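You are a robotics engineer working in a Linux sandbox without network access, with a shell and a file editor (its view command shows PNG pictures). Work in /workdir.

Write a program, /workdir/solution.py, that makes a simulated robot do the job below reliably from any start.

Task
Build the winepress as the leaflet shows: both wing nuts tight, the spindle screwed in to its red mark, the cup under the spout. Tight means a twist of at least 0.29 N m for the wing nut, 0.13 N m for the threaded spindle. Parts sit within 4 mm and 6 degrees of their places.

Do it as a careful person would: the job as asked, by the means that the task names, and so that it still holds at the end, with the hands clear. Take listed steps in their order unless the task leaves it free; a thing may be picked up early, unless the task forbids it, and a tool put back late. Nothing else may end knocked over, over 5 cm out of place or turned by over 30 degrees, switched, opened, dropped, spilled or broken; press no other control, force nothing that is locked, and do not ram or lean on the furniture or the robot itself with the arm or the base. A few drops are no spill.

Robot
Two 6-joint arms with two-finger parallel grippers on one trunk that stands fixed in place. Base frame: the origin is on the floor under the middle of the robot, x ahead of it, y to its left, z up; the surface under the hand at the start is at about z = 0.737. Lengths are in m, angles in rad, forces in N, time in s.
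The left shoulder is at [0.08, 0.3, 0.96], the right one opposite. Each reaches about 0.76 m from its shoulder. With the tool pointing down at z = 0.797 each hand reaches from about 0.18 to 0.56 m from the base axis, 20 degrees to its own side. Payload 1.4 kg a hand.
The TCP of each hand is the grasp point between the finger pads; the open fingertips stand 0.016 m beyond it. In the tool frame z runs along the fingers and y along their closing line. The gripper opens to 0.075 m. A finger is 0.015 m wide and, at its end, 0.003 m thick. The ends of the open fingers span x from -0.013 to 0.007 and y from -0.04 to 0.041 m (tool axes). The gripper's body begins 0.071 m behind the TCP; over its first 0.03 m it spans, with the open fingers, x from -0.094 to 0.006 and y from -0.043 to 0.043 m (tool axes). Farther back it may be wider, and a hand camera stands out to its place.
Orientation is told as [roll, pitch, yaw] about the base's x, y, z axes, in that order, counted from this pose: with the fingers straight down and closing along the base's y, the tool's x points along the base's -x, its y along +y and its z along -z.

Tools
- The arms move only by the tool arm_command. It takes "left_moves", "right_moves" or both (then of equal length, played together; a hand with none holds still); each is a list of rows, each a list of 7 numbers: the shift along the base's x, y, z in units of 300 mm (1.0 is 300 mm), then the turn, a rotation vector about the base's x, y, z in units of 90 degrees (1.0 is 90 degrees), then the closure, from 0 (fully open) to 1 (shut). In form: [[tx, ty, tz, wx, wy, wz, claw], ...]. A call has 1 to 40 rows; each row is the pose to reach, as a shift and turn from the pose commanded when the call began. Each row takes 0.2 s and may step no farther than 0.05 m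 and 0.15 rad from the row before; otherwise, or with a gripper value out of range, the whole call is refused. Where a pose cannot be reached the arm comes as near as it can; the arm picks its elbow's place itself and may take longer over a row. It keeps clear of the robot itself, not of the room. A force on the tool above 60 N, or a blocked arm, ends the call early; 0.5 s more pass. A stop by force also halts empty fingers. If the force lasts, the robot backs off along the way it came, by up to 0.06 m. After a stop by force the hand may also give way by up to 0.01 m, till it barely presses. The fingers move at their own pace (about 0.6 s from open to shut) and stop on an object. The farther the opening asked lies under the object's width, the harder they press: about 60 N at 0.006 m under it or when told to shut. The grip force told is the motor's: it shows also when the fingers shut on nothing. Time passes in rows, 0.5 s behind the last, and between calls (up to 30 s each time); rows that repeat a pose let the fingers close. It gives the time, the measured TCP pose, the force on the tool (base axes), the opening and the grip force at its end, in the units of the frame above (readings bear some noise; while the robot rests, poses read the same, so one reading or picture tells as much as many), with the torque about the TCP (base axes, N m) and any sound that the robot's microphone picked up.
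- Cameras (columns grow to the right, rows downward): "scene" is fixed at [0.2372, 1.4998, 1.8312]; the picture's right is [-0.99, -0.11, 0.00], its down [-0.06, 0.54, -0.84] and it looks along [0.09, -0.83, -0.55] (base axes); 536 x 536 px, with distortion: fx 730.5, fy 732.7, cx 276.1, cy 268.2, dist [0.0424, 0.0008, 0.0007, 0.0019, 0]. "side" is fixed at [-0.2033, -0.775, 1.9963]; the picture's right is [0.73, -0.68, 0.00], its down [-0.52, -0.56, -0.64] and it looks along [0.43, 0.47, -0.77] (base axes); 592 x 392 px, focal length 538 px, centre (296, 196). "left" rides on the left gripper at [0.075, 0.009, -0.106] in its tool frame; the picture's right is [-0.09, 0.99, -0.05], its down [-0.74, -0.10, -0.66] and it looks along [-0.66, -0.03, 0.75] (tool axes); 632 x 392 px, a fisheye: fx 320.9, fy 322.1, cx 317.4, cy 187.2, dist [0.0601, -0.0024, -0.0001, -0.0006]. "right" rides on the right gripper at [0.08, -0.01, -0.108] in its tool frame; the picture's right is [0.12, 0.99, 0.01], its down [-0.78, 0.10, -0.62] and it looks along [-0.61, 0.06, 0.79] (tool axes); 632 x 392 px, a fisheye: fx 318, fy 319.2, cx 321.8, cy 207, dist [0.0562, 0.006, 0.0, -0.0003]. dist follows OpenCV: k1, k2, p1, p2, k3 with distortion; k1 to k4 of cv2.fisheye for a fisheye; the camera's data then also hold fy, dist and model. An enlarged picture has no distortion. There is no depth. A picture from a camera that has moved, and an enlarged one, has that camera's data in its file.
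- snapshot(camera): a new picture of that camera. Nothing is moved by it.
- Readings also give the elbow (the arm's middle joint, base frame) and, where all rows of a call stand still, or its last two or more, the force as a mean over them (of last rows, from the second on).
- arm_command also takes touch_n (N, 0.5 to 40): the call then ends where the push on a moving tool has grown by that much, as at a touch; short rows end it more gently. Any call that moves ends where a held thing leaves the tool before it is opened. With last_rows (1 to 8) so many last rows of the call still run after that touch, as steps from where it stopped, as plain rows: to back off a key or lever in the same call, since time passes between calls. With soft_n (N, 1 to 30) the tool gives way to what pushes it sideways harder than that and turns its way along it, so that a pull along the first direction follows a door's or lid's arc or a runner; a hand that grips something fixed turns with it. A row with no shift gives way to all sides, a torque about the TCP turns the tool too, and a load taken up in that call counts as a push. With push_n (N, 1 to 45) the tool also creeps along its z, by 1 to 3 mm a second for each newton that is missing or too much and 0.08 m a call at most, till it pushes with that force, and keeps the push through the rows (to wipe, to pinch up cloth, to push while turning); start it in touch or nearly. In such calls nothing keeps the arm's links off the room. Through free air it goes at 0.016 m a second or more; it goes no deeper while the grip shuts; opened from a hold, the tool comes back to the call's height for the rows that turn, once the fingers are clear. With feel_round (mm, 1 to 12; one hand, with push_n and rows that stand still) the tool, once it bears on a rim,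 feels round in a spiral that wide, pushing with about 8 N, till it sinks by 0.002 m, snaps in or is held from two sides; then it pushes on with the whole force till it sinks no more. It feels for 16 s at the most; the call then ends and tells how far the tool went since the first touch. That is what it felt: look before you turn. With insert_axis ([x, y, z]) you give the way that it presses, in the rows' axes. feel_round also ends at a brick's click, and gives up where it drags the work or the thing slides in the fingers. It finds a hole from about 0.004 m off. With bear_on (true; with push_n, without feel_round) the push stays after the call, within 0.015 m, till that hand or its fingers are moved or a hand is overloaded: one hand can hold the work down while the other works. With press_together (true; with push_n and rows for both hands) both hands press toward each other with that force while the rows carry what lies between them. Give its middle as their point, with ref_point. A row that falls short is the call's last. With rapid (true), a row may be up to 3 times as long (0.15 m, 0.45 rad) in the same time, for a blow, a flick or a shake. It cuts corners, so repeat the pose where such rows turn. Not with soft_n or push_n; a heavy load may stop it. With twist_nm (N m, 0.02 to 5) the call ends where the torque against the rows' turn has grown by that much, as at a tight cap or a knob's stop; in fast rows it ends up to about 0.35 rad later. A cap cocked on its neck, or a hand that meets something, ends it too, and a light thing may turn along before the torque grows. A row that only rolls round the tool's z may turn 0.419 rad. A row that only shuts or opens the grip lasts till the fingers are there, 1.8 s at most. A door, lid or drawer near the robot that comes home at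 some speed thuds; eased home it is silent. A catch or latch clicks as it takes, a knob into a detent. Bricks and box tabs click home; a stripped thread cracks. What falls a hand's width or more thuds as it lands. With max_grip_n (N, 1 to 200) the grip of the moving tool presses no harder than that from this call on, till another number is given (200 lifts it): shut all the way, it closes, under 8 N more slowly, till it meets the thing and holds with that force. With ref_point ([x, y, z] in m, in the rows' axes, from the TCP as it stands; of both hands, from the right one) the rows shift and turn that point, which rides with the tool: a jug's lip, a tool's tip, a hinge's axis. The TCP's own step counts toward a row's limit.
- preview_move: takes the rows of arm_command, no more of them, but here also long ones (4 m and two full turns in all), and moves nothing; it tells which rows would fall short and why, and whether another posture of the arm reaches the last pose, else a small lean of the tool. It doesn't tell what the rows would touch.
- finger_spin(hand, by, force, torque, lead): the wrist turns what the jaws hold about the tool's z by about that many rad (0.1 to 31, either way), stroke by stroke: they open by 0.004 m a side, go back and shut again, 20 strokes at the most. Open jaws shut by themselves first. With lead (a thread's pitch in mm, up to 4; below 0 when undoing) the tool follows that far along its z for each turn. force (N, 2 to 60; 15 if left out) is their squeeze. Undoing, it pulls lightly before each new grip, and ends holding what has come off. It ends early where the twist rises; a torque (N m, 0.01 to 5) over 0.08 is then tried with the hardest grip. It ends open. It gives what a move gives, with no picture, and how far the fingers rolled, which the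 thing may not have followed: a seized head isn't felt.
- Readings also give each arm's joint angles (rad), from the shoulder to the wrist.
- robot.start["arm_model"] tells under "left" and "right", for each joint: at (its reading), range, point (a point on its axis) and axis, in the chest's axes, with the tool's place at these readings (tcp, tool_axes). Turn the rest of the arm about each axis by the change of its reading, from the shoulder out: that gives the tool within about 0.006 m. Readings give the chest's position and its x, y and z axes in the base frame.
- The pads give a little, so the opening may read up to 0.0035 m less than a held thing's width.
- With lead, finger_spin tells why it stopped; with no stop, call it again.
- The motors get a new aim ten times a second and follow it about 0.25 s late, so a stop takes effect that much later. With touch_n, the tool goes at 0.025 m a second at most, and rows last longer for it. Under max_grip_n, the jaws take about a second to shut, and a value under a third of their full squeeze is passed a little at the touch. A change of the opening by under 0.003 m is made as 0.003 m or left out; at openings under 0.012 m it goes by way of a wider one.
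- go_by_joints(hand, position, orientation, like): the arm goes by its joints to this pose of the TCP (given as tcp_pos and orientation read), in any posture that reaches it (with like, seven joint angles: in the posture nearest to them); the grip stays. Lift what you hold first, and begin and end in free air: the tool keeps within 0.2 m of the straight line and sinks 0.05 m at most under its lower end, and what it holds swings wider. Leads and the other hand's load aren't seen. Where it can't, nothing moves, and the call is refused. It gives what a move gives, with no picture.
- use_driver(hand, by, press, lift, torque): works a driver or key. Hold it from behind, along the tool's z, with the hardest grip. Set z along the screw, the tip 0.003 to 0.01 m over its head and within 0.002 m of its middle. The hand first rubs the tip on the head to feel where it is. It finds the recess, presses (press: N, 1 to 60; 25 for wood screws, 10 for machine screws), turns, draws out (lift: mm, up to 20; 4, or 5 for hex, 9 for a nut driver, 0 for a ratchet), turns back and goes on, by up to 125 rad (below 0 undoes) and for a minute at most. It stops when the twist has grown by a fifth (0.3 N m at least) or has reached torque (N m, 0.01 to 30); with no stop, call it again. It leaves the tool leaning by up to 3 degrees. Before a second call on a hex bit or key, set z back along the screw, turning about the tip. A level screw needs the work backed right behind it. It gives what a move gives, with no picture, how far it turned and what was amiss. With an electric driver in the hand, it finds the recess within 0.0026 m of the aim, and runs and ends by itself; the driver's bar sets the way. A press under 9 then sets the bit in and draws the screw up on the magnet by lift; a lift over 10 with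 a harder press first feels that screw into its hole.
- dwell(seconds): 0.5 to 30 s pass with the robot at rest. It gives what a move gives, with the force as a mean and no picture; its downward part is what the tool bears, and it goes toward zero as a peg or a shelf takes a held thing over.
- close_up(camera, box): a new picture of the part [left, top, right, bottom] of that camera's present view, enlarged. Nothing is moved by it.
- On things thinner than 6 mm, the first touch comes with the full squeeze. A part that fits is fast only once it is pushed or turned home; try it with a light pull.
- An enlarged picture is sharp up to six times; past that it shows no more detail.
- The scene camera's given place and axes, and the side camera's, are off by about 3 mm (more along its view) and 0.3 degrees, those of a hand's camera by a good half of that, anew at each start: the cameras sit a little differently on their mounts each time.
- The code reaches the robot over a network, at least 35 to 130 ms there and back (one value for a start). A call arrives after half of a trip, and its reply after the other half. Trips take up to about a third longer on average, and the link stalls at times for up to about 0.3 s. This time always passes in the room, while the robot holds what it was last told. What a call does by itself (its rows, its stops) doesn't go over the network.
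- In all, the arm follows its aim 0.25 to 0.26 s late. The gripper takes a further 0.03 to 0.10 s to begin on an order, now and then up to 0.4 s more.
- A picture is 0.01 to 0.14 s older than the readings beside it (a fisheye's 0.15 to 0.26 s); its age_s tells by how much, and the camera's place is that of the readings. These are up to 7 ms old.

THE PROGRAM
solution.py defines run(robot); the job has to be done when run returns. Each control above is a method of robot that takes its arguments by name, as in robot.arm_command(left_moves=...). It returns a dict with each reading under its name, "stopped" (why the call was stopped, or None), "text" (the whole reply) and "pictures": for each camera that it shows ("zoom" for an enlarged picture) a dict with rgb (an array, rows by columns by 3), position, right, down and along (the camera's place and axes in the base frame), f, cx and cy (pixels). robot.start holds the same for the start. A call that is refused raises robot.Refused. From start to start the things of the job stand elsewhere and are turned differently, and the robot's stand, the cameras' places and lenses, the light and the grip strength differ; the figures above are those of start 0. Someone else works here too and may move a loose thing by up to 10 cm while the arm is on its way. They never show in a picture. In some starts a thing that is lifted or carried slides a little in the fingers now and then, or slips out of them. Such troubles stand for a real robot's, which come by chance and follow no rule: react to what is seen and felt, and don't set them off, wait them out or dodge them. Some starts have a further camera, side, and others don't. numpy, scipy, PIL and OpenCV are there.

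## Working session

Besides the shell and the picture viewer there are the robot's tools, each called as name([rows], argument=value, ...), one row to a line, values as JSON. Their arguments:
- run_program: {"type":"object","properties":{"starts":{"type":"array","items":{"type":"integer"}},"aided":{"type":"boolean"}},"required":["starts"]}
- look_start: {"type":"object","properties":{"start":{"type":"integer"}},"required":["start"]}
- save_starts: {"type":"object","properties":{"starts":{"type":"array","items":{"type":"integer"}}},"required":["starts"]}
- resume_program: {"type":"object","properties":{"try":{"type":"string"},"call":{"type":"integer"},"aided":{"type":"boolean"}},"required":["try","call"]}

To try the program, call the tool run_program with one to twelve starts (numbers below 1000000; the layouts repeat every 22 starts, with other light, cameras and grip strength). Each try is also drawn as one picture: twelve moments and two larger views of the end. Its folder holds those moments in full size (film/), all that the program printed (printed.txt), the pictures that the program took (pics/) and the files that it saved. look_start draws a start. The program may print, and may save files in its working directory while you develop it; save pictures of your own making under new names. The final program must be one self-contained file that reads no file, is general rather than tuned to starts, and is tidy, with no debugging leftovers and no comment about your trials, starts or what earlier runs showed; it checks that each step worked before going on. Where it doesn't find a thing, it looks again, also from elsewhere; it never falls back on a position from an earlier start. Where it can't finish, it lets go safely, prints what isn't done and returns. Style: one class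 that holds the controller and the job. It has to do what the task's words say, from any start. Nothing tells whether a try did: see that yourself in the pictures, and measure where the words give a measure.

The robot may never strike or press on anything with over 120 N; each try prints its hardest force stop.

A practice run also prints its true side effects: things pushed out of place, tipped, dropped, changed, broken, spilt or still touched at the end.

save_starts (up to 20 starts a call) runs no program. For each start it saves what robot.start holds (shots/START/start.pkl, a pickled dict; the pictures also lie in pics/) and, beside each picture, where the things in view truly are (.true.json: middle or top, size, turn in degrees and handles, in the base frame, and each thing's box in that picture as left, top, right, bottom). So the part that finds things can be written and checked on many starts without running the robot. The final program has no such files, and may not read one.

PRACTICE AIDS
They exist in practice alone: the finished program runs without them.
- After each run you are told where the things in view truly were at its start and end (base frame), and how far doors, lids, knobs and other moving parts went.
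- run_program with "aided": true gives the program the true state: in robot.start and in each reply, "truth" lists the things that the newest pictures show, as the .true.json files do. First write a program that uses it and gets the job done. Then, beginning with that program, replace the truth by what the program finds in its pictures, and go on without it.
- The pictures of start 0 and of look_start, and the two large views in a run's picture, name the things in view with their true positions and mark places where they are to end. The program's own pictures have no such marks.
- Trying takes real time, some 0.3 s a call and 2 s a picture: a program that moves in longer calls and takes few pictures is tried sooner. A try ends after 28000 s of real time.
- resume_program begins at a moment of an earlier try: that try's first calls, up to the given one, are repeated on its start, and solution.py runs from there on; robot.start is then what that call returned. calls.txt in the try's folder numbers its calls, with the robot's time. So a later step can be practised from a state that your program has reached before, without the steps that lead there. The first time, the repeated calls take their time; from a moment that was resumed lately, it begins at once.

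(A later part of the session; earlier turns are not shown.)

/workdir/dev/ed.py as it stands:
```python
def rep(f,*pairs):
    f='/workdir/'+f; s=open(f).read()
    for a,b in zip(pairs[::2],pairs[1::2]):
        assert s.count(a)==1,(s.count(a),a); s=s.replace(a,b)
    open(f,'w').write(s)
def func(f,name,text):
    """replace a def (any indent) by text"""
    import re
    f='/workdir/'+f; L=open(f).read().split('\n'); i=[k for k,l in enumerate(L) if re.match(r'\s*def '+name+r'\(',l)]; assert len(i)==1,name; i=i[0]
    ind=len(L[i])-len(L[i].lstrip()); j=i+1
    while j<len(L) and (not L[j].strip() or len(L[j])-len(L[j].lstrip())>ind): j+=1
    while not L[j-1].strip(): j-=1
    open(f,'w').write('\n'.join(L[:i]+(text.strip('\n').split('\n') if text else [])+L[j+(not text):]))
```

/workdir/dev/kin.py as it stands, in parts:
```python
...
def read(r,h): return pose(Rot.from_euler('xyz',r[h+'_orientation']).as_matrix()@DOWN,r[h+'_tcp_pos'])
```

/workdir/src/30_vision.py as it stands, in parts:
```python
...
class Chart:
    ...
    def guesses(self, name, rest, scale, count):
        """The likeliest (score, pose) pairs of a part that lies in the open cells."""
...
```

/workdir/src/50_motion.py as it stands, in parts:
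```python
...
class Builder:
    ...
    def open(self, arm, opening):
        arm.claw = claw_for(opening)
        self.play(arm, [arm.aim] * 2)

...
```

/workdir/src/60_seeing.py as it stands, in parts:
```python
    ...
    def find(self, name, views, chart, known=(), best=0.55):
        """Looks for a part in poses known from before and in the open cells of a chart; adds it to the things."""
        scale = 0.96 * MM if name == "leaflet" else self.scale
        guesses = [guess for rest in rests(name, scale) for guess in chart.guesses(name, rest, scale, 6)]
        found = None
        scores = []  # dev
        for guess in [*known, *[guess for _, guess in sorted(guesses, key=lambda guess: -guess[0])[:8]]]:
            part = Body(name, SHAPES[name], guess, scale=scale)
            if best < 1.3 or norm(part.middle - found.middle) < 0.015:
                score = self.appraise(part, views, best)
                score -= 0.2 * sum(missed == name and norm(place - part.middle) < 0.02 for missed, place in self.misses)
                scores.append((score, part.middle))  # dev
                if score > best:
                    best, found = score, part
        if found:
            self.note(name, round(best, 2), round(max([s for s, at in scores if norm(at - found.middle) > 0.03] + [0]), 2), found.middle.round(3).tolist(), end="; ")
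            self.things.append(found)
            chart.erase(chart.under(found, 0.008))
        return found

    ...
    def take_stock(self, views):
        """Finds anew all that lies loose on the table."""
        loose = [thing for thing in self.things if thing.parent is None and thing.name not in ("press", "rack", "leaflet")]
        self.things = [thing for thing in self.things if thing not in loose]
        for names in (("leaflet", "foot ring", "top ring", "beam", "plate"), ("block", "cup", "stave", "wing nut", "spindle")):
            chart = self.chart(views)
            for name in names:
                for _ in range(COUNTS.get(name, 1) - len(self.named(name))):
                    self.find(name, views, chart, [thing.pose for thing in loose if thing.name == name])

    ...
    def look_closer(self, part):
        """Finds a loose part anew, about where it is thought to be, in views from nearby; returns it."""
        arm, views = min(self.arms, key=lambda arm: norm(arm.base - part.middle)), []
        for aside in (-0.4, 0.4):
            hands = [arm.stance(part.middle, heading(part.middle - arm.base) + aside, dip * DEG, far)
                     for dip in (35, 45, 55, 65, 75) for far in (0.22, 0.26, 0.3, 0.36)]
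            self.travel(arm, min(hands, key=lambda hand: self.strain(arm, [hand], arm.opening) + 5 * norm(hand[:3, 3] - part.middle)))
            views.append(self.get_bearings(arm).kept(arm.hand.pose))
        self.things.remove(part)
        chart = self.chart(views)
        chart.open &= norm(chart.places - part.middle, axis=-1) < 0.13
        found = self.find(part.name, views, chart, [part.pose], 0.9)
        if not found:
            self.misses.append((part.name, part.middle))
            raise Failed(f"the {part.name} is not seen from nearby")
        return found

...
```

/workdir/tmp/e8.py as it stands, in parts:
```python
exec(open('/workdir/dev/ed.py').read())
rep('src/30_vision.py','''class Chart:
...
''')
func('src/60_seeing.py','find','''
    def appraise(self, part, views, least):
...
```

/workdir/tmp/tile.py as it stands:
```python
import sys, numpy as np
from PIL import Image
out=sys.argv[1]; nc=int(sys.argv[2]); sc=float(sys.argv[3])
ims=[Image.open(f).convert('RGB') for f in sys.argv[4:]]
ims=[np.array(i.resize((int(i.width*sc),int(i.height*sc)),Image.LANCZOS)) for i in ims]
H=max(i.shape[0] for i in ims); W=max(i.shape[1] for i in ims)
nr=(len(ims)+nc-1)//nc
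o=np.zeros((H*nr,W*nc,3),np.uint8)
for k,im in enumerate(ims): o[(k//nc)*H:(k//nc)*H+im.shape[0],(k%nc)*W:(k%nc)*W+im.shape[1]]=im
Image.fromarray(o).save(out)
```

```bash
cd /workdir && cat src/75_placing.py src/80_screwing.py src/90_job.py; cat dev/go.py
```

```text
    # ------------------------------------------------------------ putting parts in place

    def watch(self, arm, points, tools):
        """Places the other arm's camera to see the points with this hand at its first pose, and clear of all of them."""
        other, middle, best = self.other(arm), np.mean(points, 0), (-math.inf, None)
        working, *swept = [arm.balls(arm.solve(tool), arm.opening) for tool in [*tools, arm.hand.pose]]
        own = unit((tools[0] @ arm.mount)[:3, 3] - middle)
        poses = [other.hand.pose] + [other.stance(middle, -other.side * azimuth * DEG, dip * DEG, far)
                                     for azimuth in range(0, 121, 15) for dip in (18, 30, 42, 54) for far in (0.32, 0.38)]
        for hand in poses:
            camera, strain = hand @ other.mount, self.strain(other, [hand], other.opening)
            local, rays = carry(inv(camera), points), unit(points - camera[:3, 3])
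            if strain < math.inf:
                scene = [thing for thing in self.things if thing is not arm.held] + [Body("hand", other.hand.shape, hand)]
                seen = cast(scene, camera[:3, 3], rays)[0] > norm(local, axis=1) - 0.012
                seen &= other.camera.inside(other.camera.lens(local), 15)
                seen &= np.all(norm(np.cross(rays[:, None], working[:, :3] - camera[:3, 3]), axis=-1) > working[:, 3], 1)
                joints = other.solve(hand)
                apart = min(other.apart(np.vstack([working, *swept]), joints) - 0.09,
                            self.gaps(other.balls(joints, other.opening)).min(), 0.03)
                score = (3 * seen.mean() + norm(np.cross(own, rays[0])) - 0.3 * strain + 60 * apart
                         - 2 * norm(local[0]) + 0.5 * (hand is poses[0]))
                best = max(best, (score, hand), key=lambda entry: entry[0])
        if best[1] is not poses[0]:
            self.travel(other, best[1])
            self.get_bearings(other)

    def inspect(self, arm, doubts, reach=0.004, sure=0.42):
        """Fits a part at the press, and what else is in doubt, to enlarged views from both hands; tells how well."""
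        part = next(iter(doubts))
        views = [self.shoot(each, part.middle - 0.01 * UP, part.radius + 0.025) for each in (arm, self.other(arm))]
        marks = [thing for thing in self.fitted("foot ring") + self.fitted("beam") + [self.press] if thing not in doubts]
        return self.look(views, doubts, marks, reach, sure)

    def line_up(self, arm, gate):
        """Brings the held part, by sight, to just above a frame on its path."""
        part, base = arm.held, gate.parent
        within = 0.7 * MM + 0.005 * part.radius
        for attempt in range(6):
            doubts = {part: self.in_hand(arm, 0.25 if attempt else 0.6)}
            if base is not self.press:
                doubts[base] = level_spread(base, 0.5, 0.3, 0.05)
            if self.inspect(arm, doubts, 0.003 if attempt else 0.006) < 0.25:
                raise Failed(f"the {part.name} is not seen in the hand")
            goal = shifted(gate.pose, 0.003 * UP)
            error = offset(part.pose, goal)
            self.note("line up", tw(error))
            if norm(error[3:]) > 0.5:
                raise Failed(f"the {part.name} has turned in the fingers")
            if math.hypot(*error[:2], 0.4 * error[2], 0.5 * part.radius * norm(error[3:])) < within * (1 + 0.15 * attempt):
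                return
            self.settle(arm, self.hand_for(arm, goal), 0.8 * within)

    def seek(self, arm, gate):
        """Lowers the held part past a frame at which it may catch, feeling about if it does; tells whether it passed."""
        part = arm.held
        aim = self.hand_for(arm, shifted(gate.pose, -0.0065 * UP))
        self.slide(arm, aim, 0.0015)
        circle = [0.0015 * np.array([math.cos(angle), math.sin(angle), 0]) for angle in np.linspace(0, 2 * PI, 7)]
        for attempt in range(7):
            if attempt % 2:
                self.inspect(arm, {part: self.in_hand(arm, 0.4)})
            error = part.at - gate.at
            self.note("seek", tw(offset(gate.pose, part.pose)), arm.force)
            if error[2] < -0.004 or norm(error[:2]) > 0.0035:
                return error[2] < -0.004
            aim = shifted(aim, -0.6 * error * [1, 1, 0] - 0.0005 * UP)
            self.play(arm, [arm.solve(shifted(aim, step)) for step in circle + [0]])
        return False

    def misplacement(self, part, seat):
        """The shift and turn from a seat to a part, less the turns that leave the part alike."""
        yaw = heading((inv(seat.pose) @ part.pose)[:3, 0])
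        return offset(seat.pose, part.pose @ turn(z=wrap(yaw, PI) * (part.name not in (*TURNS, *THREADS)) - yaw))

    def sits(self, part, seat, above=0.0):
        """Whether a part is at its seat, or at most so far above it."""
        error = self.misplacement(part, seat)
        self.note("seat", tw(error)) if norm(error[:3]) < 0.03 else None
        return (norm(error[:2]) < (2.5 if part.name == "cup" else 5) * MM and -0.01 < error[2] < above + 2.5 * MM
                and norm(error[3:]) < 5.5 * DEG)

    def lower(self, arm, path):
        """Takes the held part from above its path down to its seat at the path's end."""
        part, above = arm.held, arm.grip.above * MM
        for _ in range(4):
            for gate, onward in zip(path, path[1:]):
                self.line_up(arm, gate)
                drop = gate.at[2] - onward.at[2]
                if drop > 0.004 and not self.seek(arm, gate):
                    break
                height = above - 0.004 if onward is path[-1] else 0.003 + 0.05 * drop
                self.slide(arm, self.hand_for(arm, shifted(onward.pose, height * UP)), 0.003 + 0.04 * drop)
            else:
                self.inspect(arm, {part: self.in_hand(arm, 0.4)})
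                if self.sits(part, path[-1], above + 0.002):
                    return
            path = path[path.index(gate):]
            self.slide(arm, self.hand_for(arm, shifted(gate.pose, 0.005 * UP)), 0.003)
        raise Failed(f"the {part.name} does not go into its place")

    def put(self, arm, path):
        """Puts the held part into the press along a path of frames, lets go and sees that it sits."""
        part, seat, threaded = arm.held, path[-1], arm.held.name in THREADS
        start = self.hand_for(arm, shifted(path[0].pose, 0.014 * UP))
        end = self.hand_for(arm, shifted(seat.pose, arm.grip.above * MM * UP))
        tools = [start, end, swung(end, seat.at, -FIRST_TURN * threaded)]
        for joints in map(arm.solve, tools):
            if arm.slack(joints) < -0.04 or self.gaps(arm.balls(joints, arm.opening), [part]).min() < -0.003:
                raise Failed(f"the {part.name} sits askew in the fingers")
        skin = part.skin(path[0].pose)
        self.travel(arm, start)
        self.watch(arm, np.r_[[path[0].at], skin[::len(skin) // 12 + 1]], tools)
        self.lower(arm, path)
        if threaded:
            self.start_thread(arm, seat)
            part.attach(self.press)
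            self.release(arm, 15)
        else:
            self.release(arm, 4)
            part.local = shifted(part.pose, (seat.at - part.at) * UP)
            if self.inspect(arm, {part: spread(2, 2)}, 0.006) < 0.3 or not self.sits(part, seat):
                raise Failed(f"the {part.name} does not sit in its place")
    # ------------------------------------------------------------ screwing

    def circle(self, arm, tool, axis, first, last, pace=0.1):
        """Swings a hand pose about the upright through a point, from one angle to another."""
        angles = np.linspace(first, last, int(abs(last - first) / pace) + 2)[1:]
        self.play(arm, [arm.solve(swung(tool, axis, angle)) for angle in angles])

    def start_thread(self, arm, seat):
        """Turns the held part under a light push until a light pull no longer lifts it."""
        part = arm.held
        tool = self.hand_for(arm, shifted(seat.pose, -0.003 * UP))
        end = -FIRST_TURN
        while end > -2.0 and self.strain(arm, [swung(tool, seat.at, end - 0.1)], arm.opening, [part]) < 2:
            end -= 0.1
        for _ in range(4):
            self.circle(arm, tool, seat.at, 0, end, 0.08)
            self.slide(arm, shifted(swung(tool, seat.at, end), 0.008 * UP), 0.002)
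            self.inspect(arm, {part: self.in_hand(arm, 0.4)})
            risen = part.at[2] - seat.at[2]
            self.note("thread", round(end / DEG), round(risen / MM, 1), arm.force)
            self.slide(arm, swung(tool, seat.at, end), 0.002)
            if risen < 0.002:
                return
            self.circle(arm, tool, seat.at, end, 0, 0.08)
        raise Failed(f"the {part.name}'s thread does not take")

    def hold_on(self, part, height, azimuth, tilt):
        """The hand's pose with the fingers on both sides of an upright part's axis."""
        return tool_pose(part.point((0, 0, height)), azimuth, tilt * DEG) @ pose(-0.01 * UP)

    def sweep(self, part, seat):
        """The arm, the tilt and the widest span of azimuths in which a hand can go round the part, all its way down."""
        best, (height, width), tilts = (0.0,), np.array(THREADS[part.name].holds).T, THREADS[part.name].tilts
        for arm, tilt in itertools.product(self.arms, tilts):
            worth = 0.0
            for azimuth in heading(part.at - arm.base) + np.arange(-65, 66, 5) * DEG:
                tool = self.hold_on(part, height.min(), azimuth, tilt)
                strain = self.strain(arm, [tool, shifted(tool, seat.at - part.at)], (width.max() + 16) * MM, [part])
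                first = first if worth else azimuth
                worth = worth + 1 - 0.2 * strain - 0.08 * tilts.index(tilt) if strain < 2.5 else 0.0
                best = max(best, (worth, arm, tilt, first, azimuth), key=lambda entry: entry[0])
        if not best[0]:
            raise Failed(f"no room to turn the {part.name}")
        return best[1:]

    def stroke(self, arm, part, seat, tool, angle, idle):
        """Turns the gripped part clockwise by the angle or until it is tight; returns the idle twist and those felt."""
        thread, turned, twists = THREADS[part.name], 0.0, [idle]
        while turned < angle and twists[-1] < idle + thread.twist:
            step = max(2.5, (idle + thread.twist - twists[-1]) / 0.033) * DEG
            step = min(angle - turned, step if part.at[2] - seat.at[2] < 0.002 else 0.9)
            self.circle(arm, tool, seat.at, -turned, -turned - step, 0.03 + 0.1 * step)
            turned += step + 1e-9
            twists.append((arm.torque + np.cross(arm.hand.at - seat.at, arm.force))[2])
        return twists

    def regrip(self, arm, part, seat, tool, tilt, low, high):
        """Goes back round the part with open jaws and takes a new hold; returns the hand's pose and whether the hold is good."""
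        holds, wings = THREADS[part.name].holds, heading(part.pose[:3, 0])
        quarters = math.floor((high + 0.1 - wings) / (PI / 2))
        azimuth = wings + quarters * PI / 2
        if len(holds) == 1 or azimuth < low + 0.3:
            quarters, azimuth = quarters + 1, high
        self.circle(arm, self.hold_on(part, holds[-1][0] + 2, 0, tilt), seat.at, heading(tool[:3, 2]), azimuth, 0.12)
        self.find_on_thread(arm, part)
        tool = self.hold_on(part, holds[quarters % len(holds)][0], azimuth, tilt)
        if len(holds) > 1 and abs(wrap(heading(part.pose[:3, 0]) - wings, PI)) > 0.45:
            return tool, False
        width = holds[quarters % len(holds)][1] * self.scale
        self.settle(arm, tool, 2 * MM, 2)
        self.open(arm, width - 0.012)
        return tool, arm.grips

    def find_on_thread(self, arm, part):
        """Sees how far a part is screwed down and how it is turned."""
        if self.inspect(arm, {part: spread([0.05, 0.05, 0.8], [0.1, 0.1, 10])}, 0.006, 0.5) < 0.3:
            part.attach(None)
            raise Failed(f"the {part.name} is no longer seen on its thread")

    def tighten(self, part, seat):
        """Screws a part whose thread has taken down to its seat, stroke by stroke, and tightens it."""
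        thread, idling, firm = THREADS[part.name], [0.03], 0
        part.local = seat.local @ pose((part.at - seat.at) * UP) @ turn(z=heading(part.local[:3, 0]))
        arm, tilt, low, high = self.sweep(part, seat)
        self.note("sweep", arm.name, tilt, round(low / DEG), round(high / DEG))
        height, width = thread.holds[-1]
        wide = max(0.04, width * self.scale + 0.015)
        tools = [self.hold_on(part, height + 2, azimuth, tilt) for azimuth in np.linspace(high, low, 4)]
        tool = tools[-1]
        self.open(arm, wide)
        self.watch(arm, part.skin(part.pose), tools)
        self.travel(arm, tool @ pose(-0.025 * UP))
        self.find_on_thread(arm, part)
        self.slide(arm, tool, 0.006)
        for _ in range(60):
            tool, good = self.regrip(arm, part, seat, tool, tilt, low, high)
            before = heading(arm.hand.pose[:3, 2])
            twists = self.stroke(arm, part, seat, tool, wrap(heading(tool[:3, 2]) - low) * good, np.median(idling))
            turned = wrap(heading(arm.hand.pose[:3, 2]) - before)
            self.note("stroke", round((part.at - seat.at)[2] / MM, 1), round(arm.opening / MM, 1), round(turned / DEG), np.round(np.array(twists[1:]) * 100).astype(int))
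            tool = swung(tool, seat.at, turned)
            self.open(arm, wide)
            home, twist = part.at[2] - seat.at[2] < 0.002, twists[-1] - twists[0]
            firm = firm + 1 if home and twist > 1.25 * thread.needed else 0
            part.local = part.local @ turn(z=turned) @ pose(turned / (2 * PI) * thread.pitch * MM * UP)
            if firm and (twist > thread.twist or firm > 2):
                self.slide(arm, shifted(tool @ pose(-0.03 * UP), 0.005 * UP), 0.008)
                return
            idling += twists[-1:] * (not home)
        raise Failed(f"the {part.name} does not get tight")
    # ------------------------------------------------------------ the job

    def install(self, parts, *path):
        """Puts one of the parts into the press along a path of frames, unless one sits there already; returns that part."""
        seat = path[-1]
        part = next((part for part in parts if self.sits(part, seat)), None)
        if not part:
            move = self.fetch(parts, path)
            self.put(move.arm, [Body("gate", None, gate.local @ move.end, gate.parent) for gate in path])
            part = move.part
        part.attach(self.press)
        if part.name not in THREADS:
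            play = np.array([1, 1, 0, 0, 0, 1]) * (part.name not in ("beam", "stave"))
            part.local = inv(self.press.pose) @ nudged(seat.pose, play * self.misplacement(part, seat))
        return part

    def fitted(self, name):
        return [part for part in self.named(name) if part.parent is self.press]

    def set_foot_ring(self):
        self.install(self.loose("foot ring"), *[self.press.spot(0, 0, z, PI / 2) for z in (STUD_TOP, CONE_TOP, TRAY_TOP)])

    def set_stave(self, number):
        """Fills a slot, the far ones first; if that takes a grip for which the rack leaves no room, by way of a nearer slot."""
        foot = self.fitted("foot ring")[0]
        slot, *others = [[foot.spot(*slot_frame(k)[:2, 3], z, k * 36 * DEG) for z in (FOOT_HEIGHT, SLOT_FLOOR)]
                         for k in (5, 4, 6, 3, 7, 2, 8, 1, 9, 0)[number:]]
        if self.standing_in(slot):
            return
        staves = [stave for other in others for stave in self.standing_in(other)] or self.loose("stave")
        ends = self.ways_to_seat(staves[0], slot)
        least, relay = self.plan(staves, ends).strain, None
        for other in others * bool(least > 3.5 and staves[0].parent is not self.press):
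            onward = self.ways_to_lift(staves[0], other[1].pose, ends)
            if onward:
                strain = (min(onward[way][0] + ends[way][0] for way in onward)
                          + self.plan(staves, self.ways_to_seat(staves[0], other)).strain)
                least, relay = (strain, other) if strain < least else (least, relay)
        self.install([self.install(staves, *relay)] if relay else staves, *slot)

    def standing_in(self, slot):
        """The stave in a slot, as a list; it is taken to stand square there."""
        staves = [stave for stave in self.named("stave") if norm(stave.middle - slot[1].point(stave.shape.middle)) < 0.006]
        for stave in staves:
            stave.parent, stave.local = self.press, inv(self.press.pose) @ slot[1].pose
        return staves

    def set_top_ring(self):
        tops = SLOT_FLOOR + STAVE_LENGTH
        self.install(self.loose("top ring"), *[self.fitted("foot ring")[0].spot(0, 0, z) for z in (tops, tops - GROOVE)])

    def set_plate(self):
        foot, top = self.fitted("foot ring")[0], self.fitted("top ring")[0]
        self.install(self.loose("plate"), top.spot(0, 0, TOP_HEIGHT), foot.spot(0, 0, FOOT_HEIGHT), foot.spot(0, 0, 0))

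    def set_beam(self):
        self.install(self.loose("beam"), *[self.press.spot(0, 0, z, PI / 2) for z in (STUD_TOP, SHOULDER)])

    def set_screw(self, name, y, top, taken, home):
        """Starts a threaded part, unless it is on its thread already, and screws it home."""
        top, taken, home = [self.press.spot(0, y, z) for z in (top, taken, home)]
        started = [part for part in self.fitted(name) if norm(part.at - home.at) < 0.03]
        self.tighten(started[0] if started else self.install(self.loose(name), top, taken), home)

    def set_nut(self, side):
        self.set_screw("wing nut", side * POST_Y, STUD_TOP, STUD_TOP - 6, SHOULDER + BEAM_HEIGHT)

    def set_spindle(self):
        bush = SHOULDER + BUSH_TOP
        self.set_screw("spindle", 0, bush, bush - 10, bush - RED_MARK)

    def set_cup(self):
        self.install(self.loose("cup"), *[self.press.spot(x, 0, BOARD_TOP) for x in (CUP_X - 24, CUP_X, CUP_X)])

    def steps(self):
        return [("find the parts", self.survey), ("set the foot ring", self.set_foot_ring),
                *[(f"set stave {k + 1}", functools.partial(self.set_stave, k)) for k in range(10)],
                ("set the top ring", self.set_top_ring), ("set the plate", self.set_plate), ("set the beam", self.set_beam),
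                ("tighten the left wing nut", lambda: self.set_nut(1)), ("tighten the right wing nut", lambda: self.set_nut(-1)),
                ("screw in the spindle", self.set_spindle), ("set the cup", self.set_cup)]

    def withdraw(self):
        """Lays down what a hand holds, and takes both hands clear."""
        for arm in sorted(self.arms, key=lambda arm: arm.hand.at[2]):
            if arm.held:
                ways = ((spot, self.ways_to_lift(arm.held, spot, [(arm, arm.grip)])) for spot in self.free_spots(arm.held, arm.lay))
                moves = (Move(strain + 3 * norm(spot[:3, 3] - arm.held.at), end=spot @ spin)
                         for spot, way in ways for strain, spin in way.values())
                move = min(itertools.islice(moves, 30), default=None)
                if not move:
                    raise Failed(f"no room to lay the {arm.held.name} down")
                self.lay_down(arm, move.end)
            elif arm.grips or arm.squeeze > 3:
                self.open(arm, arm.opening + 0.014)
            self.rest(arm, 0.4)

    def build(self):
        """Takes the steps in their order; after a setback it withdraws, looks over the table and tries again."""
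        steps, setbacks = self.steps() + [("take the hands clear", self.withdraw)], 0
        while steps and setbacks < 8:
            what, step = steps[0]
            try:
                if setbacks:
                    self.withdraw()
                    self.survey()
                if not (setbacks and step == self.survey):
                    step()
                self.note("DONE", what)
                steps, setbacks = steps[1:], 0
            except (Failed, self.robot.Refused) as trouble:
                print(f"Trying to {what}: {trouble}.")
                setbacks += 1
        if steps:
            with contextlib.suppress(Failed, self.robot.Refused):
                self.withdraw()
            print("Not done: " + ", ".join(what for what, _ in steps) + ".")


def run(robot):
    Builder(robot).build()
CP=None; PREP=lambda b:0; FIRST=0; LAST=99; ONLY=None; MAXFAIL=3
class Enough(BaseException): pass
def run(robot):
    import traceback, builtins
    b=begin(robot,CP); PREP(b); out=sys.stdout; sys.stdout=open('log.txt','w'); t0=time.time(); fails=[]; last=['']
    steps=[s for k,s in enumerate(b.steps()) if ((k in ONLY) if ONLY else FIRST<=k<=LAST)]
    Builder.steps=lambda s: steps
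    def pr(*a,**k):
        k['flush']=True
        if a and a[0]=='DONE': last[0]=a[1]; return mark(b,f'{a[1]} real {time.time()-t0:.0f}')
        builtins.print(*a,**k)
        if a and str(a[0]).startswith('Trying'):
            fails.append(f'@{b.robot.n} '+a[0][14:]); mark(b,'FAIL')
            if len(fails)>=MAXFAIL: raise Enough
    globals()['print']=pr
    try: b.build()
    except Enough: pass
    except Exception as e:
        traceback.print_exc(file=sys.stdout); mark(b,'CRASH'); fails.append('CRASH '+repr(e))
    sys.stdout=out; print('last:',last[0],*fails,'real',round(time.time()-t0))
```

```bash
cd /workdir && cat dev/bench0.py dev/bench1.py tmp/both.sh dev/build.py dev/fl.sh; cat dev/lib.py | head -80; ls dev state
```

```text
"""caches registered survey views: state/views{i}.pkl"""
exec(open('/workdir/dev/lib.py').read())
Builder.note=lambda *a,**k:None
for i in map(int,sys.argv[1:]):
    b,shots,log=survey_of(i)
    for a in b.arms:
        a.opening=0.004; b.true_mount(a,[v for o,v in shots if o is a])
    b.register(shots); V=[v for _,v in shots]; b.find_fixtures(V)
    pickle.dump((dump(b),[(v.picture,v.carrier.local,v.mount) for v in V]),open(f'/workdir/state/views{i}.pkl','wb')); print(i,end=' ')
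exec(open('/workdir/dev/lib.py').read())
for i in map(int,sys.argv[1:]):
    b,V=views_of(i); out=[]; t=time.time()
    Builder.note=lambda s,*a,**k: out.append(f'{a[0][:3]}{a[1]:.2f}/{a[2]:.2f}'.replace('0.','.'))
    b.take_stock(V); print(i,*out,f'{time.time()-t:.0f}s')
    pickle.dump(dump(b),open(f'/workdir/state/stock{i}.pkl','wb'))
    ims=[]
    for n in ('block','spindle','wing nut','cup'):
      for p in (b.named(n)+[None]*2)[:COUNTS.get(n,1)]:
        if p is None: ims.append(np.zeros((128,128,3),np.uint8)); continue
        v=b.best_views(V,p)[0]; o=Outline(v,p,v.sees(b.scene),60); c=v.project(p.middle); r=v.focal[0]*.075/norm(v.eye-p.middle); s=64/r
        im=cv2.warpAffine(v.picture['rgb'],np.array([[s,0,64-s*c[0]],[0,s,64-s*c[1]]]),(128,128),flags=cv2.INTER_CUBIC)
        for u in ((o.pixels-c)*s+64).round().astype(int):
            if 0<=u.min() and u.max()<128: im[u[1],u[0]]=(0,0,255)
        cv2.putText(im,str(i),(2,10),0,.4,(255,255,255)); ims.append(im)
    tile(ims,5,f'/workdir/tmp/b{i:02d}.png')
export OMP_NUM_THREADS=1 OPENBLAS_NUM_THREADS=1
cd /workdir; (python3 $1 $2 > tmp/o1.txt 2>&1 & python3 $1 $3 > tmp/o2.txt 2>&1; wait); cat tmp/o1.txt tmp/o2.txt | sed 's/  */ /g; s/\. / /g'
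"""build.py [experiment.py] [NAME=VALUE ...] -> /workdir/solution.py"""
import sys
exec(open('/workdir/dev/lib.py').read().split('_p=')[0])
text=source()
for a in sys.argv[1:]:
    if a==sys.argv[1]: text+='\n'+open('/workdir/dev/aids.py').read()
    text+='\n'+(a if '=' in a else open(a).read())+'\n'
compile(text,'solution.py','exec'); open('/workdir/solution.py','w').write(text); print(len(text.splitlines()),'lines')
# usage: fl.sh run [n]  : lines before each failure
awk -v n=${2:-5} '!/^   leg/{buf[NR%200]=$0; idx[++c]=NR} /^Trying|^Traceback/{for(i=c-n;i<=c;i++) if(i>last) print substr(buf[idx[i]%200],1,190); last=c; print "--"}' runs/$1/log.txt
import glob as _g, pickle, json, time, sys, os
def source():
    out=''
    for f in sorted(_g.glob('/workdir/src/[0-9]*.py')):
        t=open(f).read().rstrip('\n')+'\n'
        out+=('' if not out else '\n' if t.startswith('    ') else '\n\n')+t
    return out
_p=f'/workdir/tmp/all_{os.getpid()%8}.py'; open(_p,'w').write(source()); exec(compile(source(),_p,'exec'))
exec(compile(open('/workdir/dev/aids.py').read(),'/workdir/dev/aids.py','exec'))
dev:
aids.py
arm0.py
base.py
bench0.py
bench1.py
build.py
c1.py
c2.py
dimfit.py
dims.pkl
dims.py
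dims2.pkl
e1.py
e2.py
e3.py
ed.py
f1.py
f2.py
fit2.py
fl.sh
go.py
handfit.py
kin.py
lib.py
p1.py
t1.py
t2.py
t3.py
t4.py
t5.py
t6.py
t7.py
x1.py
x2.py
x3.py
x4.py
x5.py
x6.py
x7.py
x8.py
x_survey.py
xs.py

state:
stock0.pkl
stock1.pkl
stock10.pkl
stock11.pkl
stock12.pkl
stock13.pkl
stock2.pkl
stock3.pkl
stock4.pkl
stock5.pkl
stock6.pkl
stock7.pkl
stock8.pkl
stock9.pkl
survey0.pkl
survey1.pkl
survey10.pkl
survey11.pkl
survey12.pkl
survey13.pkl
survey14.pkl
survey15.pkl
survey16.pkl
survey17.pkl
survey2.pkl
survey3.pkl
survey4.pkl
survey5.pkl
survey6.pkl
survey7.pkl
survey8.pkl
survey9.pkl
views0.pkl
views1.pkl
views10.pkl
views11.pkl
views12.pkl
views13.pkl
views2.pkl
views3.pkl
views4.pkl
views5.pkl
views6.pkl
views7.pkl
views8.pkl
views9.pkl
```

```bash
cd /workdir && python3 - <<'E'
exec(open('dev/ed.py').read())
rep('src/60_seeing.py','chart.guesses(name, rest, scale, 6)]','chart.guesses(name, rest, scale, 10)]','key=lambda guess: -guess[0])[:8]]]','key=lambda guess: -guess[0])[:12]]]',
 '("block", "cup", "stave", "wing nut", "spindle")','("block", "stave", "wing nut", "spindle", "cup")','[part.pose], 0.9)','[part.pose], 0.8)')
E
bash tmp/both.sh dev/bench0.py "0 1 2 3 4 5 6 14 15" "7 8 9 10 11 12 13 16 17" | cut -c1-300 | tail -20; bash tmp/both.sh dev/bench1.py "0 1 2 3 4 5 6 14 15" "7 8 9 10 11 12 13 16 17" | cut -c1-200
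```

```text
0 1 2 3 4 5 6 Traceback (most recent call last):
 File "/workdir/dev/bench0.py", line 5, in <module>
 b,shots,log=survey_of(i)
 ~~~~~~~~~^^^
 File "/workdir/dev/aids.py", line 28, in survey_of
 log=pickle.load(open(sorted(_g.glob(f'/workdir/runs/00[89]_start{i}/survey.pkl'))[-1],'rb'))
 ~~~~~~~~~~~~~~~~~~~~~~~~~~~~~~~~~~~~~~~~~~~~~~~~~~~~~~~~~~~~^^^^
IndexError: list index out of range
7 8 9 10 11 12 13 Traceback (most recent call last):
 File "/workdir/dev/bench0.py", line 5, in <module>
 b,shots,log=survey_of(i)
 ~~~~~~~~~^^^
 File "/workdir/dev/aids.py", line 28, in survey_of
 log=pickle.load(open(sorted(_g.glob(f'/workdir/runs/00[89]_start{i}/survey.pkl'))[-1],'rb'))
 ~~~~~~~~~~~~~~~~~~~~~~~~~~~~~~~~~~~~~~~~~~~~~~~~~~~~~~~~~~~~^^^^
IndexError: list index out of range
0 lea1.54/.00 foo1.40/.00 top1.59/.00 bea1.29/.00 pla1.48/.00 blo1.52/.00 win1.57/.00 win1.54/.00 spi1.21/.00 cup1.41/.00 19s
1 lea1.34/.00 foo1.18/1.01 top1.57/.00 bea1.43/.00 pla1.47/.00 blo1.65/.00 win1.38/.00 win1.50/.00 spi1.35/.00 cup1.45/.00 18s
2 lea1.38/.00 foo1.39/.97 top1.53/.00 bea1.43/.00 pla1.46/.00 blo1.46/.00 win1.48/.00 win1.47/.00 spi.97/.48 cup1.24/.36 19s
3 lea1.53/.00 foo1.37/.98 top1.50/.00 bea1.46/.00 pla1.46/.00 blo1.46/.00 win1.22/.95 win.95/.00 spi1.01/.53 cup1.39/.00 21s
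4 lea1.55/.00 foo1.34/.96 top1.58/.00 bea1.55/.00 pla1.48/.00 blo1.64/.00 win1.46/.00 win1.37/.00 spi1.31/.00 cup1.38/.00 24s
5 lea1.31/.00 foo1.41/.99 top1.52/.00 bea1.40/.00 pla1.33/.00 blo1.39/.00 win1.47/.00 win1.47/.00 spi1.07/.71 cup1.38/.00 18s
6 lea1.52/.00 foo1.34/1.07 top1.57/.00 bea1.37/.00 pla1.50/.00 blo1.56/.00 win1.41/.00 win1.48/.00 spi1.13/.34 cup1.42/.00 17s
Traceback (most recent call last):
 File "/workdir/dev/bench1.py", line 3, in <module>
 b,V=views_of(i); out=[]; t=time.time()
 ~~~~~~~~^^^
 File "/workdir/dev/aids.py", line 160, in views_of
 d,V=pickle.load(open(f'/workdir/state/views{i}.pkl','rb')); b=Builder.__new__(Builder); b.__dict__.update(loads(d)); b.robot=None
 ~~~~^^^^^^^^^^^^^^^^^^^^^^^^^^^^^^^^^^^^^
FileNotFoundError: [Errno 2] No such file or directory: '/workdir/state/views14.pkl'
7 lea1.36/.00 foo1.36/.92 top1.53/.00 bea1.41/.00 pla1.46/.00 blo1.65/.00 win1.44/1.26 win1.26/.00 spi1.19/.72 cup1.39/.00 17s
8 lea1.46/.00 foo1.42/.00 top1.62/.00 bea1.48/.00 pla1.47/.00 blo1.59/.00 win1.49/.00 win1.07/.00 spi1.33/.00 cup1.37/.00 15s
9 lea1.59/.00 foo1.39/.00 top1.52/.00 bea1.52/.00 pla1.43/.00 blo1.57/.00 win1.49/.00 win1.41/.00 spi1.20/.00 cup1.30/.33 18s
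10 lea1.19/.00 foo1.33/.96 top1.51/.00 bea1.55/.00 pla1.41/.00 blo1.62/.00 win1.43/.00 win1.50/.00 spi1.30/.00 cup1.41/.00 19s
11 lea1.45/.00 foo1.23/.99 top1.60/.00 bea1.40/.00 pla1.49/.00 blo1.65/.00 win1.49/.00 win1.45/.00 spi1.37/.00 cup1.47/.00 17s
12 lea1.53/.00 foo1.46/1.04 top1.61/.00 bea1.54/.00 pla1.47/.00 blo1.65/.00 win1.42/.00 win1.26/.00 spi1.24/.57 cup1.44/.00 18s
13 lea1.58/.00 foo1.35/.98 top1.56/.00 bea1.54/.00 pla1.49/.00 blo1.65/.00 win1.50/1.18 win1.18/.00 spi1.25/.00 cup1.47/.00 18s
Traceback (most recent call last):
 File "/workdir/dev/bench1.py", line 3, in <module>
 b,V=views_of(i); out=[]; t=time.time()
 ~~~~~~~~^^^
 File "/workdir/dev/aids.py", line 160, in views_of
 d,V=pickle.load(open(f'/workdir/state/views{i}.pkl','rb')); b=Builder.__new__(Builder); b.__dict__.update(loads(d)); b.robot=None
 ~~~~^^^^^^^^^^^^^^^^^^^^^^^^^^^^^^^^^^^^^
FileNotFoundError: [Errno 2] No such file or directory: '/workdir/state/views16.pkl'
```

```bash
cd /workdir && python3 dev/build.py dev/go.py "CP=('037_start5',1419)" FIRST=17 MAXFAIL=3 PREP=rezero
```

```text
2302 lines
```

resume_program(try="037_start5", call=1419, aided=true)

```text
start 5: the program ran to its end; ended at 2615 s after 421 calls; force stops 0; side effects: winepress cup is still touched; picture: runs/041_start5/film.png
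truly, at the start (base frame, m): slotted foot ring middle [0.649, 0.254, 0.739], turned 109.0 degrees; beech stave middle [0.438, 0.356, 0.774], turned -166.0 degrees; beech stave middle [0.449, 0.312, 0.774], turned -166.0 degrees; beech stave middle [0.46, 0.268, 0.774], turned -166.0 degrees; beech stave middle [0.471, 0.224, 0.774], turned -166.0 degrees; beech stave middle [0.481, 0.18, 0.774], turned -166.0 degrees; beech stave middle [0.497, 0.371, 0.774], turned -166.0 degrees; beech stave middle [0.508, 0.327, 0.774], turned -166.0 degrees; beech stave middle [0.519, 0.282, 0.774], turned -164.0 degrees; beech stave middle [0.529, 0.238, 0.774], turned -166.0 degrees; beech stave middle [0.54, 0.194, 0.774], turned -166.0 degrees; grooved top ring middle [0.58, -0.244, 0.738], turned 120.0 degrees; pressing plate middle [0.578, 0.479, 0.761], turned -42.0 degrees; cross beam middle [0.613, -0.385, 0.743], turned 18.0 degrees; juice cup middle [0.333, -0.107, 0.752], turned 146.0 degrees; wing nut middle [0.325, 0.063, 0.737], turned -149.0 degrees
truly, at the end (base frame, m): slotted foot ring middle [0.544, 0.005, 0.802], turned 90.0 degrees; beech stave middle [0.487, 0.005, 0.835], turned 89.0 degrees; beech stave middle [0.498, -0.029, 0.835], turned 126.0 degrees; beech stave middle [0.6, 0.004, 0.835], turned -90.0 degrees; beech stave middle [0.527, 0.058, 0.835], turned -163.0 degrees; beech stave middle [0.498, 0.038, 0.835], turned -126.0 degrees; beech stave middle [0.561, 0.059, 0.835], turned 161.0 degrees; beech stave middle [0.59, 0.038, 0.835], turned -54.0 degrees; beech stave middle [0.59, -0.028, 0.835], turned -126.0 degrees; beech stave middle [0.562, -0.049, 0.835], turned -161.0 degrees; beech stave middle [0.527, -0.049, 0.835],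 turned 162.0 degrees; grooved top ring middle [0.544, 0.005, 0.871], turned 157.0 degrees; pressing plate middle [0.546, 0.003, 0.823], turned -94.0 degrees; cross beam middle [0.544, 0.005, 0.931], turned 90.0 degrees; juice cup middle [0.418, 0.004, 0.766], turned 79.0 degrees; wing nut middle [0.543, -0.089, 0.945], turned 158.0 degrees
last: screw in the spindle @1494 w in the spindle: the spindle is no longer seen on its thread. @1738 the cup: the cup does not go into its place. @1840 the cup: the cup does not go into its place. real 898
```

```bash
cd /workdir && grep -v "^   leg" runs/041_start5/log.txt | cut -c1-170 | head -75
```

```text
spindle 1.21 0.0 [0.343, -0.451, 0.737]; plan spindle -; 3.2 right 0 18 0;
  look1427 r[-0.9 0.8 -3.2|-0.2 0.0 0.1] spin[3.0 -0.3 -1.0|-0.2 0.6 0.1] 49/49 51/51 51/51
  look1429 r[0.8 0.9 -0.6|-0.2 0.2 0.1] spin[1.1 -0.1 0.0|-0.1 -0.3 0.0] 52/52 52/52 52/52
closed 17.4 20.2 [-0.4 -1.1 -7.3|0.1 -0.2 -0.2]
in hand [-0.2 2.6 -7.1|-0.5 -0.0 0.3]
  look1437 r[0.0 0.3 -0.4|-0.0 -0.1 0.1] 46/46
spindle 1.19 0.15 [0.426, -0.351, 0.737]; plan spindle 1.1 right 90 86 0; -;
  look1450 r[1.7 1.4 -0.6|-0.4 0.4 -0.3] spin[-1.2 0.1 1.4|0.1 0.2 0.0] 46/49 46/50 47/50
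  look1452 r[0.3 0.3 -0.4|-0.1 0.1 0.0] spin[1.0 0.1 0.6|0.1 -1.2 0.1] 49/52 49/53 50/53
closed 11.0 11.8 [-1.5 1.8 -4.3|-0.3 -0.2 0.2]
  look1459 r[0.0 0.0 0.0|0.0 0.0 0.0] spin[0.9 4.9 1.3|1.9 -0.1 -0.0] 60/60
in hand [-1.9 0.0 -0.8|0.0 -2.0 -0.2]
  look1465 r[4.1 1.1 -1.5|-0.2 0.3 0.3] spin[-0.3 -4.4 -1.9|-1.4 0.2 0.9] 54/54
line up [-0.1 7.9 -2.7|2.0 -0.9 -0.3]
  look1469 r[1.1 -1.2 -0.8|0.1 0.1 -0.1] spin[0.0 -0.4 -0.1|-0.1 -0.0 0.2] 56/58
line up [-1.3 1.0 0.8|0.1 -0.1 -0.1]
  look1472 r[0.6 -0.9 -0.4|0.1 0.1 -0.0] spin[0.0 -0.1 0.0|-0.1 -0.0 0.2] 54/57
line up [-0.7 0.1 0.7|0.2 0.1 -0.1]
seek [-0.5 0.0 -6.7|-0.1 0.1 -0.2] [-0.3 -0.5 -0.3]
  look1476 r[-0.4 -0.3 0.1|-0.0 -0.2 -0.1] spin[0.1 0.2 -0.2|0.5 -0.0 0.1] 57/54
seat [0.2 0.1 -3.8|0.5 -0.0 0.0]
  look1480 r[4.2 -0.9 2.0|-0.0 0.2 -0.2] spin[-0.5 -0.2 -0.2|0.2 0.8 0.5] 57/54
thread -81 -4.7 [ 2.6  1.4 -5.4]
sweep right 82 -28 87
  look1490 r[1.5 0.6 -0.4|-0.1 0.0 -0.1] spin[-0.0 0.0 0.6|-0.1 -0.0 9.0] 69/60
  look1494 r[-1.6 1.5 0.5|-0.4 -0.2 0.1] spin[0.0 0.0 0.0|0.0 0.0 0.0] 0/57 0/57 0/57 0/50 0/50 0/50 0/50 0/50
Trying to screw in the spindle: the spindle is no longer seen on its thread.
## FAIL: call 1494 t=2141.7
block 1.57 0 [0.356, -0.39, 0.747]; spindle 0.95 0.55 [0.541, 0.004, 0.976]; cup 1.36 0 [0.331, -0.106, 0.75]; seat [0.7 0.4 -4.8|0.0 0.1 0.0]
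sweep right 82 -28 87
  look1525 r[3.5 0.5 0.6|-0.1 0.2 -0.3] spin[-0.0 0.0 0.1|-0.1 -0.0 -0.4] 67/63
  look1529 r[-1.4 0.7 0.2|-0.2 -0.1 -0.1] spin[-0.0 0.0 0.1|0.0 -0.0 0.5] 63/61
stroke 10.5 10.8 -114 [1 9 7]
  look1539 r[-1.8 -0.6 -0.4|0.1 -0.1 -0.4] spin[-0.0 -0.0 -0.1|0.0 0.0 -0.9] 63/61
stroke 9.4 11.0 -114 [4 6 8]
  look1549 r[-2.1 -0.4 -0.4|0.0 -0.1 -0.3] spin[0.0 -0.0 0.0|-0.0 0.0 -3.5] 63/61
stroke 8.5 11.0 -114 [0 4 9]
  look1558 r[-1.4 -1.5 -0.7|0.3 -0.0 -0.5] spin[-0.0 0.0 0.0|0.0 0.0 1.8] 61/60
stroke 7.6 11.0 -114 [1 2 5]
  look1568 r[-0.7 1.4 0.6|-0.3 -0.1 0.2] spin[-0.0 -0.0 -0.1|-0.0 0.0 -1.6] 64/61
stroke 6.6 11.0 -114 [5 4 7]
  look1577 r[-1.7 -0.4 -0.3|0.0 -0.1 -0.3] spin[0.0 -0.0 0.0|-0.0 -0.0 5.9] 61/59
stroke 5.7 11.0 -114 [3 5 5]
  look1587 r[-1.2 -1.2 -0.6|0.2 -0.0 -0.4] spin[-0.0 0.0 -0.1|-0.0 -0.0 -1.7] 62/59
stroke 4.6 11.0 -114 [ 4  6 10]
  look1596 r[-1.6 -0.1 -0.1|-0.0 -0.1 -0.2] spin[-0.0 0.0 0.1|0.0 0.0 -2.3] 65/61
stroke 3.7 11.0 -114 [0 6 6]
  look1606 r[-0.1 -1.0 -0.4|0.2 0.0 -0.2] spin[0.0 -0.0 0.0|-0.0 0.0 2.6] 62/60
stroke 2.8 10.8 -114 [3 4 3]
  look1616 r[-1.2 -0.2 -0.2|0.0 -0.1 -0.2] spin[0.0 0.0 -0.1|-0.0 -0.0 -1.5] 60/59
stroke 1.7 11.0 -114 [7 7 7 5 7 4 6 4 6 5 1 8 5 8 5 8]
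  look1638 r[-0.2 -0.4 -0.2|0.1 0.0 -0.1] spin[-0.0 0.0 0.1|0.0 -0.0 -2.1] 61/59
stroke 0.8 11.0 -114 [8 4 6 3 2 3 4 7 4 3 7 8 6 6 5]
  look1660 r[-1.7 -0.5 -0.3|0.0 -0.1 -0.3] spin[0.0 -0.0 -0.1|-0.0 0.0 0.1] 58/58
stroke -0.2 11.0 -61 [ 8  7  5  4  8 12 17 16 17 44]
## screw in the spindle real 573: call 1675 t=2426.2
plan cup 1.2 right 0 38 0; -;
  look1679 r[0.2 -2.3 -1.5|0.2 0.2 -0.0] cup[-1.2 1.8 -0.2|0.1 -0.5 -2.9] 61/50 62/51 58/50
  look1681 r[1.1 0.4 0.7|-0.1 0.0 -0.0] cup[-0.5 -0.0 -0.0|0.1 -0.0 0.1] 61/50 61/51 60/51
closed 49.5 51.1 [0.3 -0.3 -1.2|0.3 0.3 0.0]
  look1685 r[0.0 0.0 0.0|0.0 0.0 0.0] cup[-1.5 0.3 -0.1|0.0 1.4 0.0] 57/57
in hand [0.4 0.1 -1.2|0.4 1.7 -0.0]
  look1691 r[4.0 1.3 -0.1|0.0 0.3 -0.3] cup[0.9 -0.2 -0.4|-0.1 -0.6 0.0] 54/50
line up [3.6 -2.0 -7.1|0.1 0.3 -0.2]
  look1694 r[0.4 -0.1 0.1|-0.0 -0.0 -0.0] cup[-0.3 0.2 0.2|0.4 0.4 0.0] 52/50
line up [0.6 -0.5 -0.1|-0.2 -0.1 -0.2]
  look1697 r[-0.4 -0.1 0.1|-0.1 0.0 0.0] cup[-0.1 0.1 0.4|0.3 -0.5 0.0] 55/52
line up [1.1 0.0 -0.2|-0.5 0.4 -0.2]
  look1703 r[1.6 -0.1 0.2|0.0 0.2 -0.1] cup[-0.0 -0.1 0.1|-0.1 -0.2 0.0] 52/51
line up [0.5 1.0 1.1|0.1 -0.0 0.0]
  look1708 r[0.3 -0.4 0.3|0.0 0.0 0.0] cup[0.2 -0.0 -0.0|0.0 -0.1 0.0] 55/52
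line up [-0.2 0.5 0.8|0.0 0.0 0.2]
  look1711 r[-1.8 0.3 -0.3|-0.1 -0.3 0.1] cup[-0.5 -0.0 0.1|-0.5 0.2 -0.0] 53/51
seat [6.3 3.1 1.7|0.3 -1.4 0.0]
  look1714 r[1.8 0.5 0.4|-0.1 0.3 -0.2] cup[0.3 -0.0 -0.1|0.2 -0.3 0.0] 54/52
```

View /workdir/runs/041_start5/film.png

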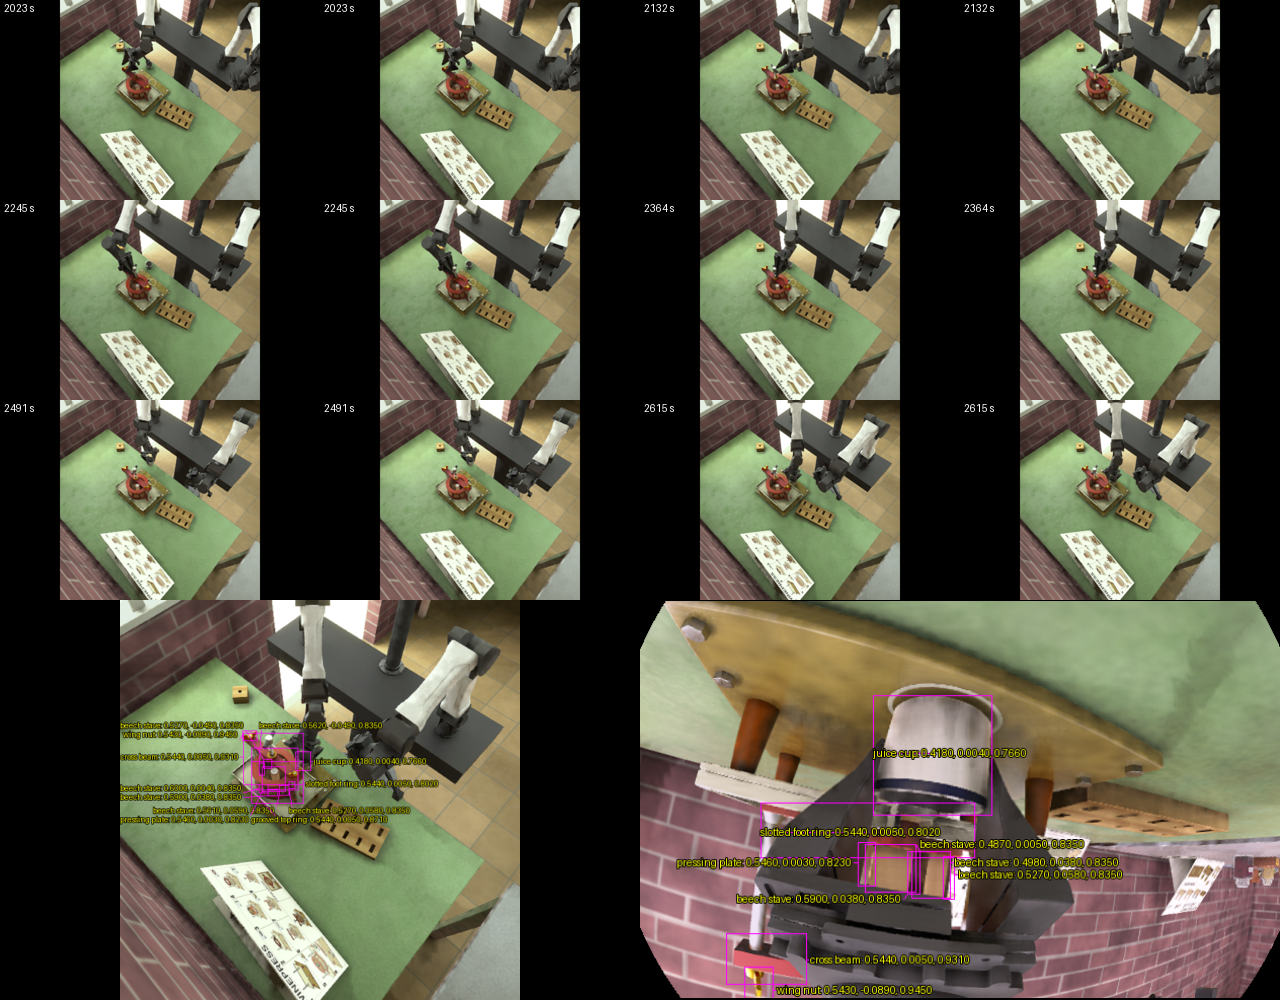

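```bash
cd /workdir && grep -v "^   leg" runs/041_start5/log.txt | cut -c1-120 | sed -n '76,96p'; ls runs/041_start5/*.jpg | head -3; python3 tmp/tile.py tmp/a.png 2 0.6 runs/041_start5/look1490.jpg runs/041_start5/look1494.jpg runs/041_start5/look1708.jpg runs/041_start5/look1711.jpg
```

```text
line up [2.2 0.5 1.4|-0.0 -0.2 -0.1]
  look1719 r[-0.4 -1.2 0.3|0.2 -0.1 0.1] cup[-0.1 0.1 0.0|0.2 0.3 -0.0] 54/52
line up [-0.4 0.7 -0.4|-0.1 -0.2 0.2]
  look1722 r[-1.0 -0.2 -0.1|0.0 -0.2 0.1] cup[-0.1 -0.1 0.1|-0.3 -0.1 -0.0] 54/51
seat [5.7 1.5 1.7|0.3 -1.2 0.0]
  look1725 r[1.7 0.3 0.4|-0.1 0.3 -0.1] cup[0.0 0.1 -0.1|0.3 0.1 0.0] 53/51
line up [0.3 -0.0 -1.0|-0.3 -0.4 -0.1]
  look1728 r[-1.6 -0.7 -0.1|0.1 -0.2 0.2] cup[-0.0 -0.1 0.1|-0.1 -0.1 -0.0] 55/52
seat [5.5 1.2 1.5|0.3 -1.1 0.0]
  look1731 r[1.3 -0.2 0.7|-0.0 0.2 -0.0] cup[-0.0 0.2 -0.1|0.2 0.1 -0.0] 54/52
line up [0.8 -0.6 -1.1|-0.1 -0.2 -0.1]
  look1734 r[-0.5 0.1 -0.3|-0.0 -0.1 -0.0] cup[-0.1 -0.0 0.1|0.2 -0.0 0.0] 52/51
line up [-0.4 -0.4 -0.8|-0.2 0.2 0.0]
  look1737 r[-0.5 0.5 -0.3|-0.1 -0.1 -0.0] cup[-0.2 -0.1 0.1|-0.4 0.1 -0.0] 53/52
seat [6.1 2.4 1.7|0.3 -1.6 0.0]
Trying to set the cup: the cup does not go into its place.
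## FAIL: call 1738 t=2485.5
  look1741 r[0.4 -1.5 0.4|0.3 0.1 -0.3] cup[0.4 -0.3 -0.6|-0.9 -0.1 -0.0] 58/49
block 1.59 0 [0.355, -0.39, 0.747]; cup 1.39 0 [0.323, -0.092, 0.749]; plan cup 1.2 right 0 38 0; -;
  look1777 r[-0.7 -0.3 0.1|0.1 -0.0 -0.5] cup[-1.5 1.0 -0.0|-0.0 -0.2 0.4] 59/51 57/50 63/51
  look1779 r[0.2 -2.7 2.1|0.0 -0.0 -0.1] cup[-1.5 -1.7 -0.3|-0.1 -0.5 10.0] 60/49 60/51 63/52
runs/041_start5/look1427.jpg
runs/041_start5/look1429.jpg
runs/041_start5/look1437.jpg
```

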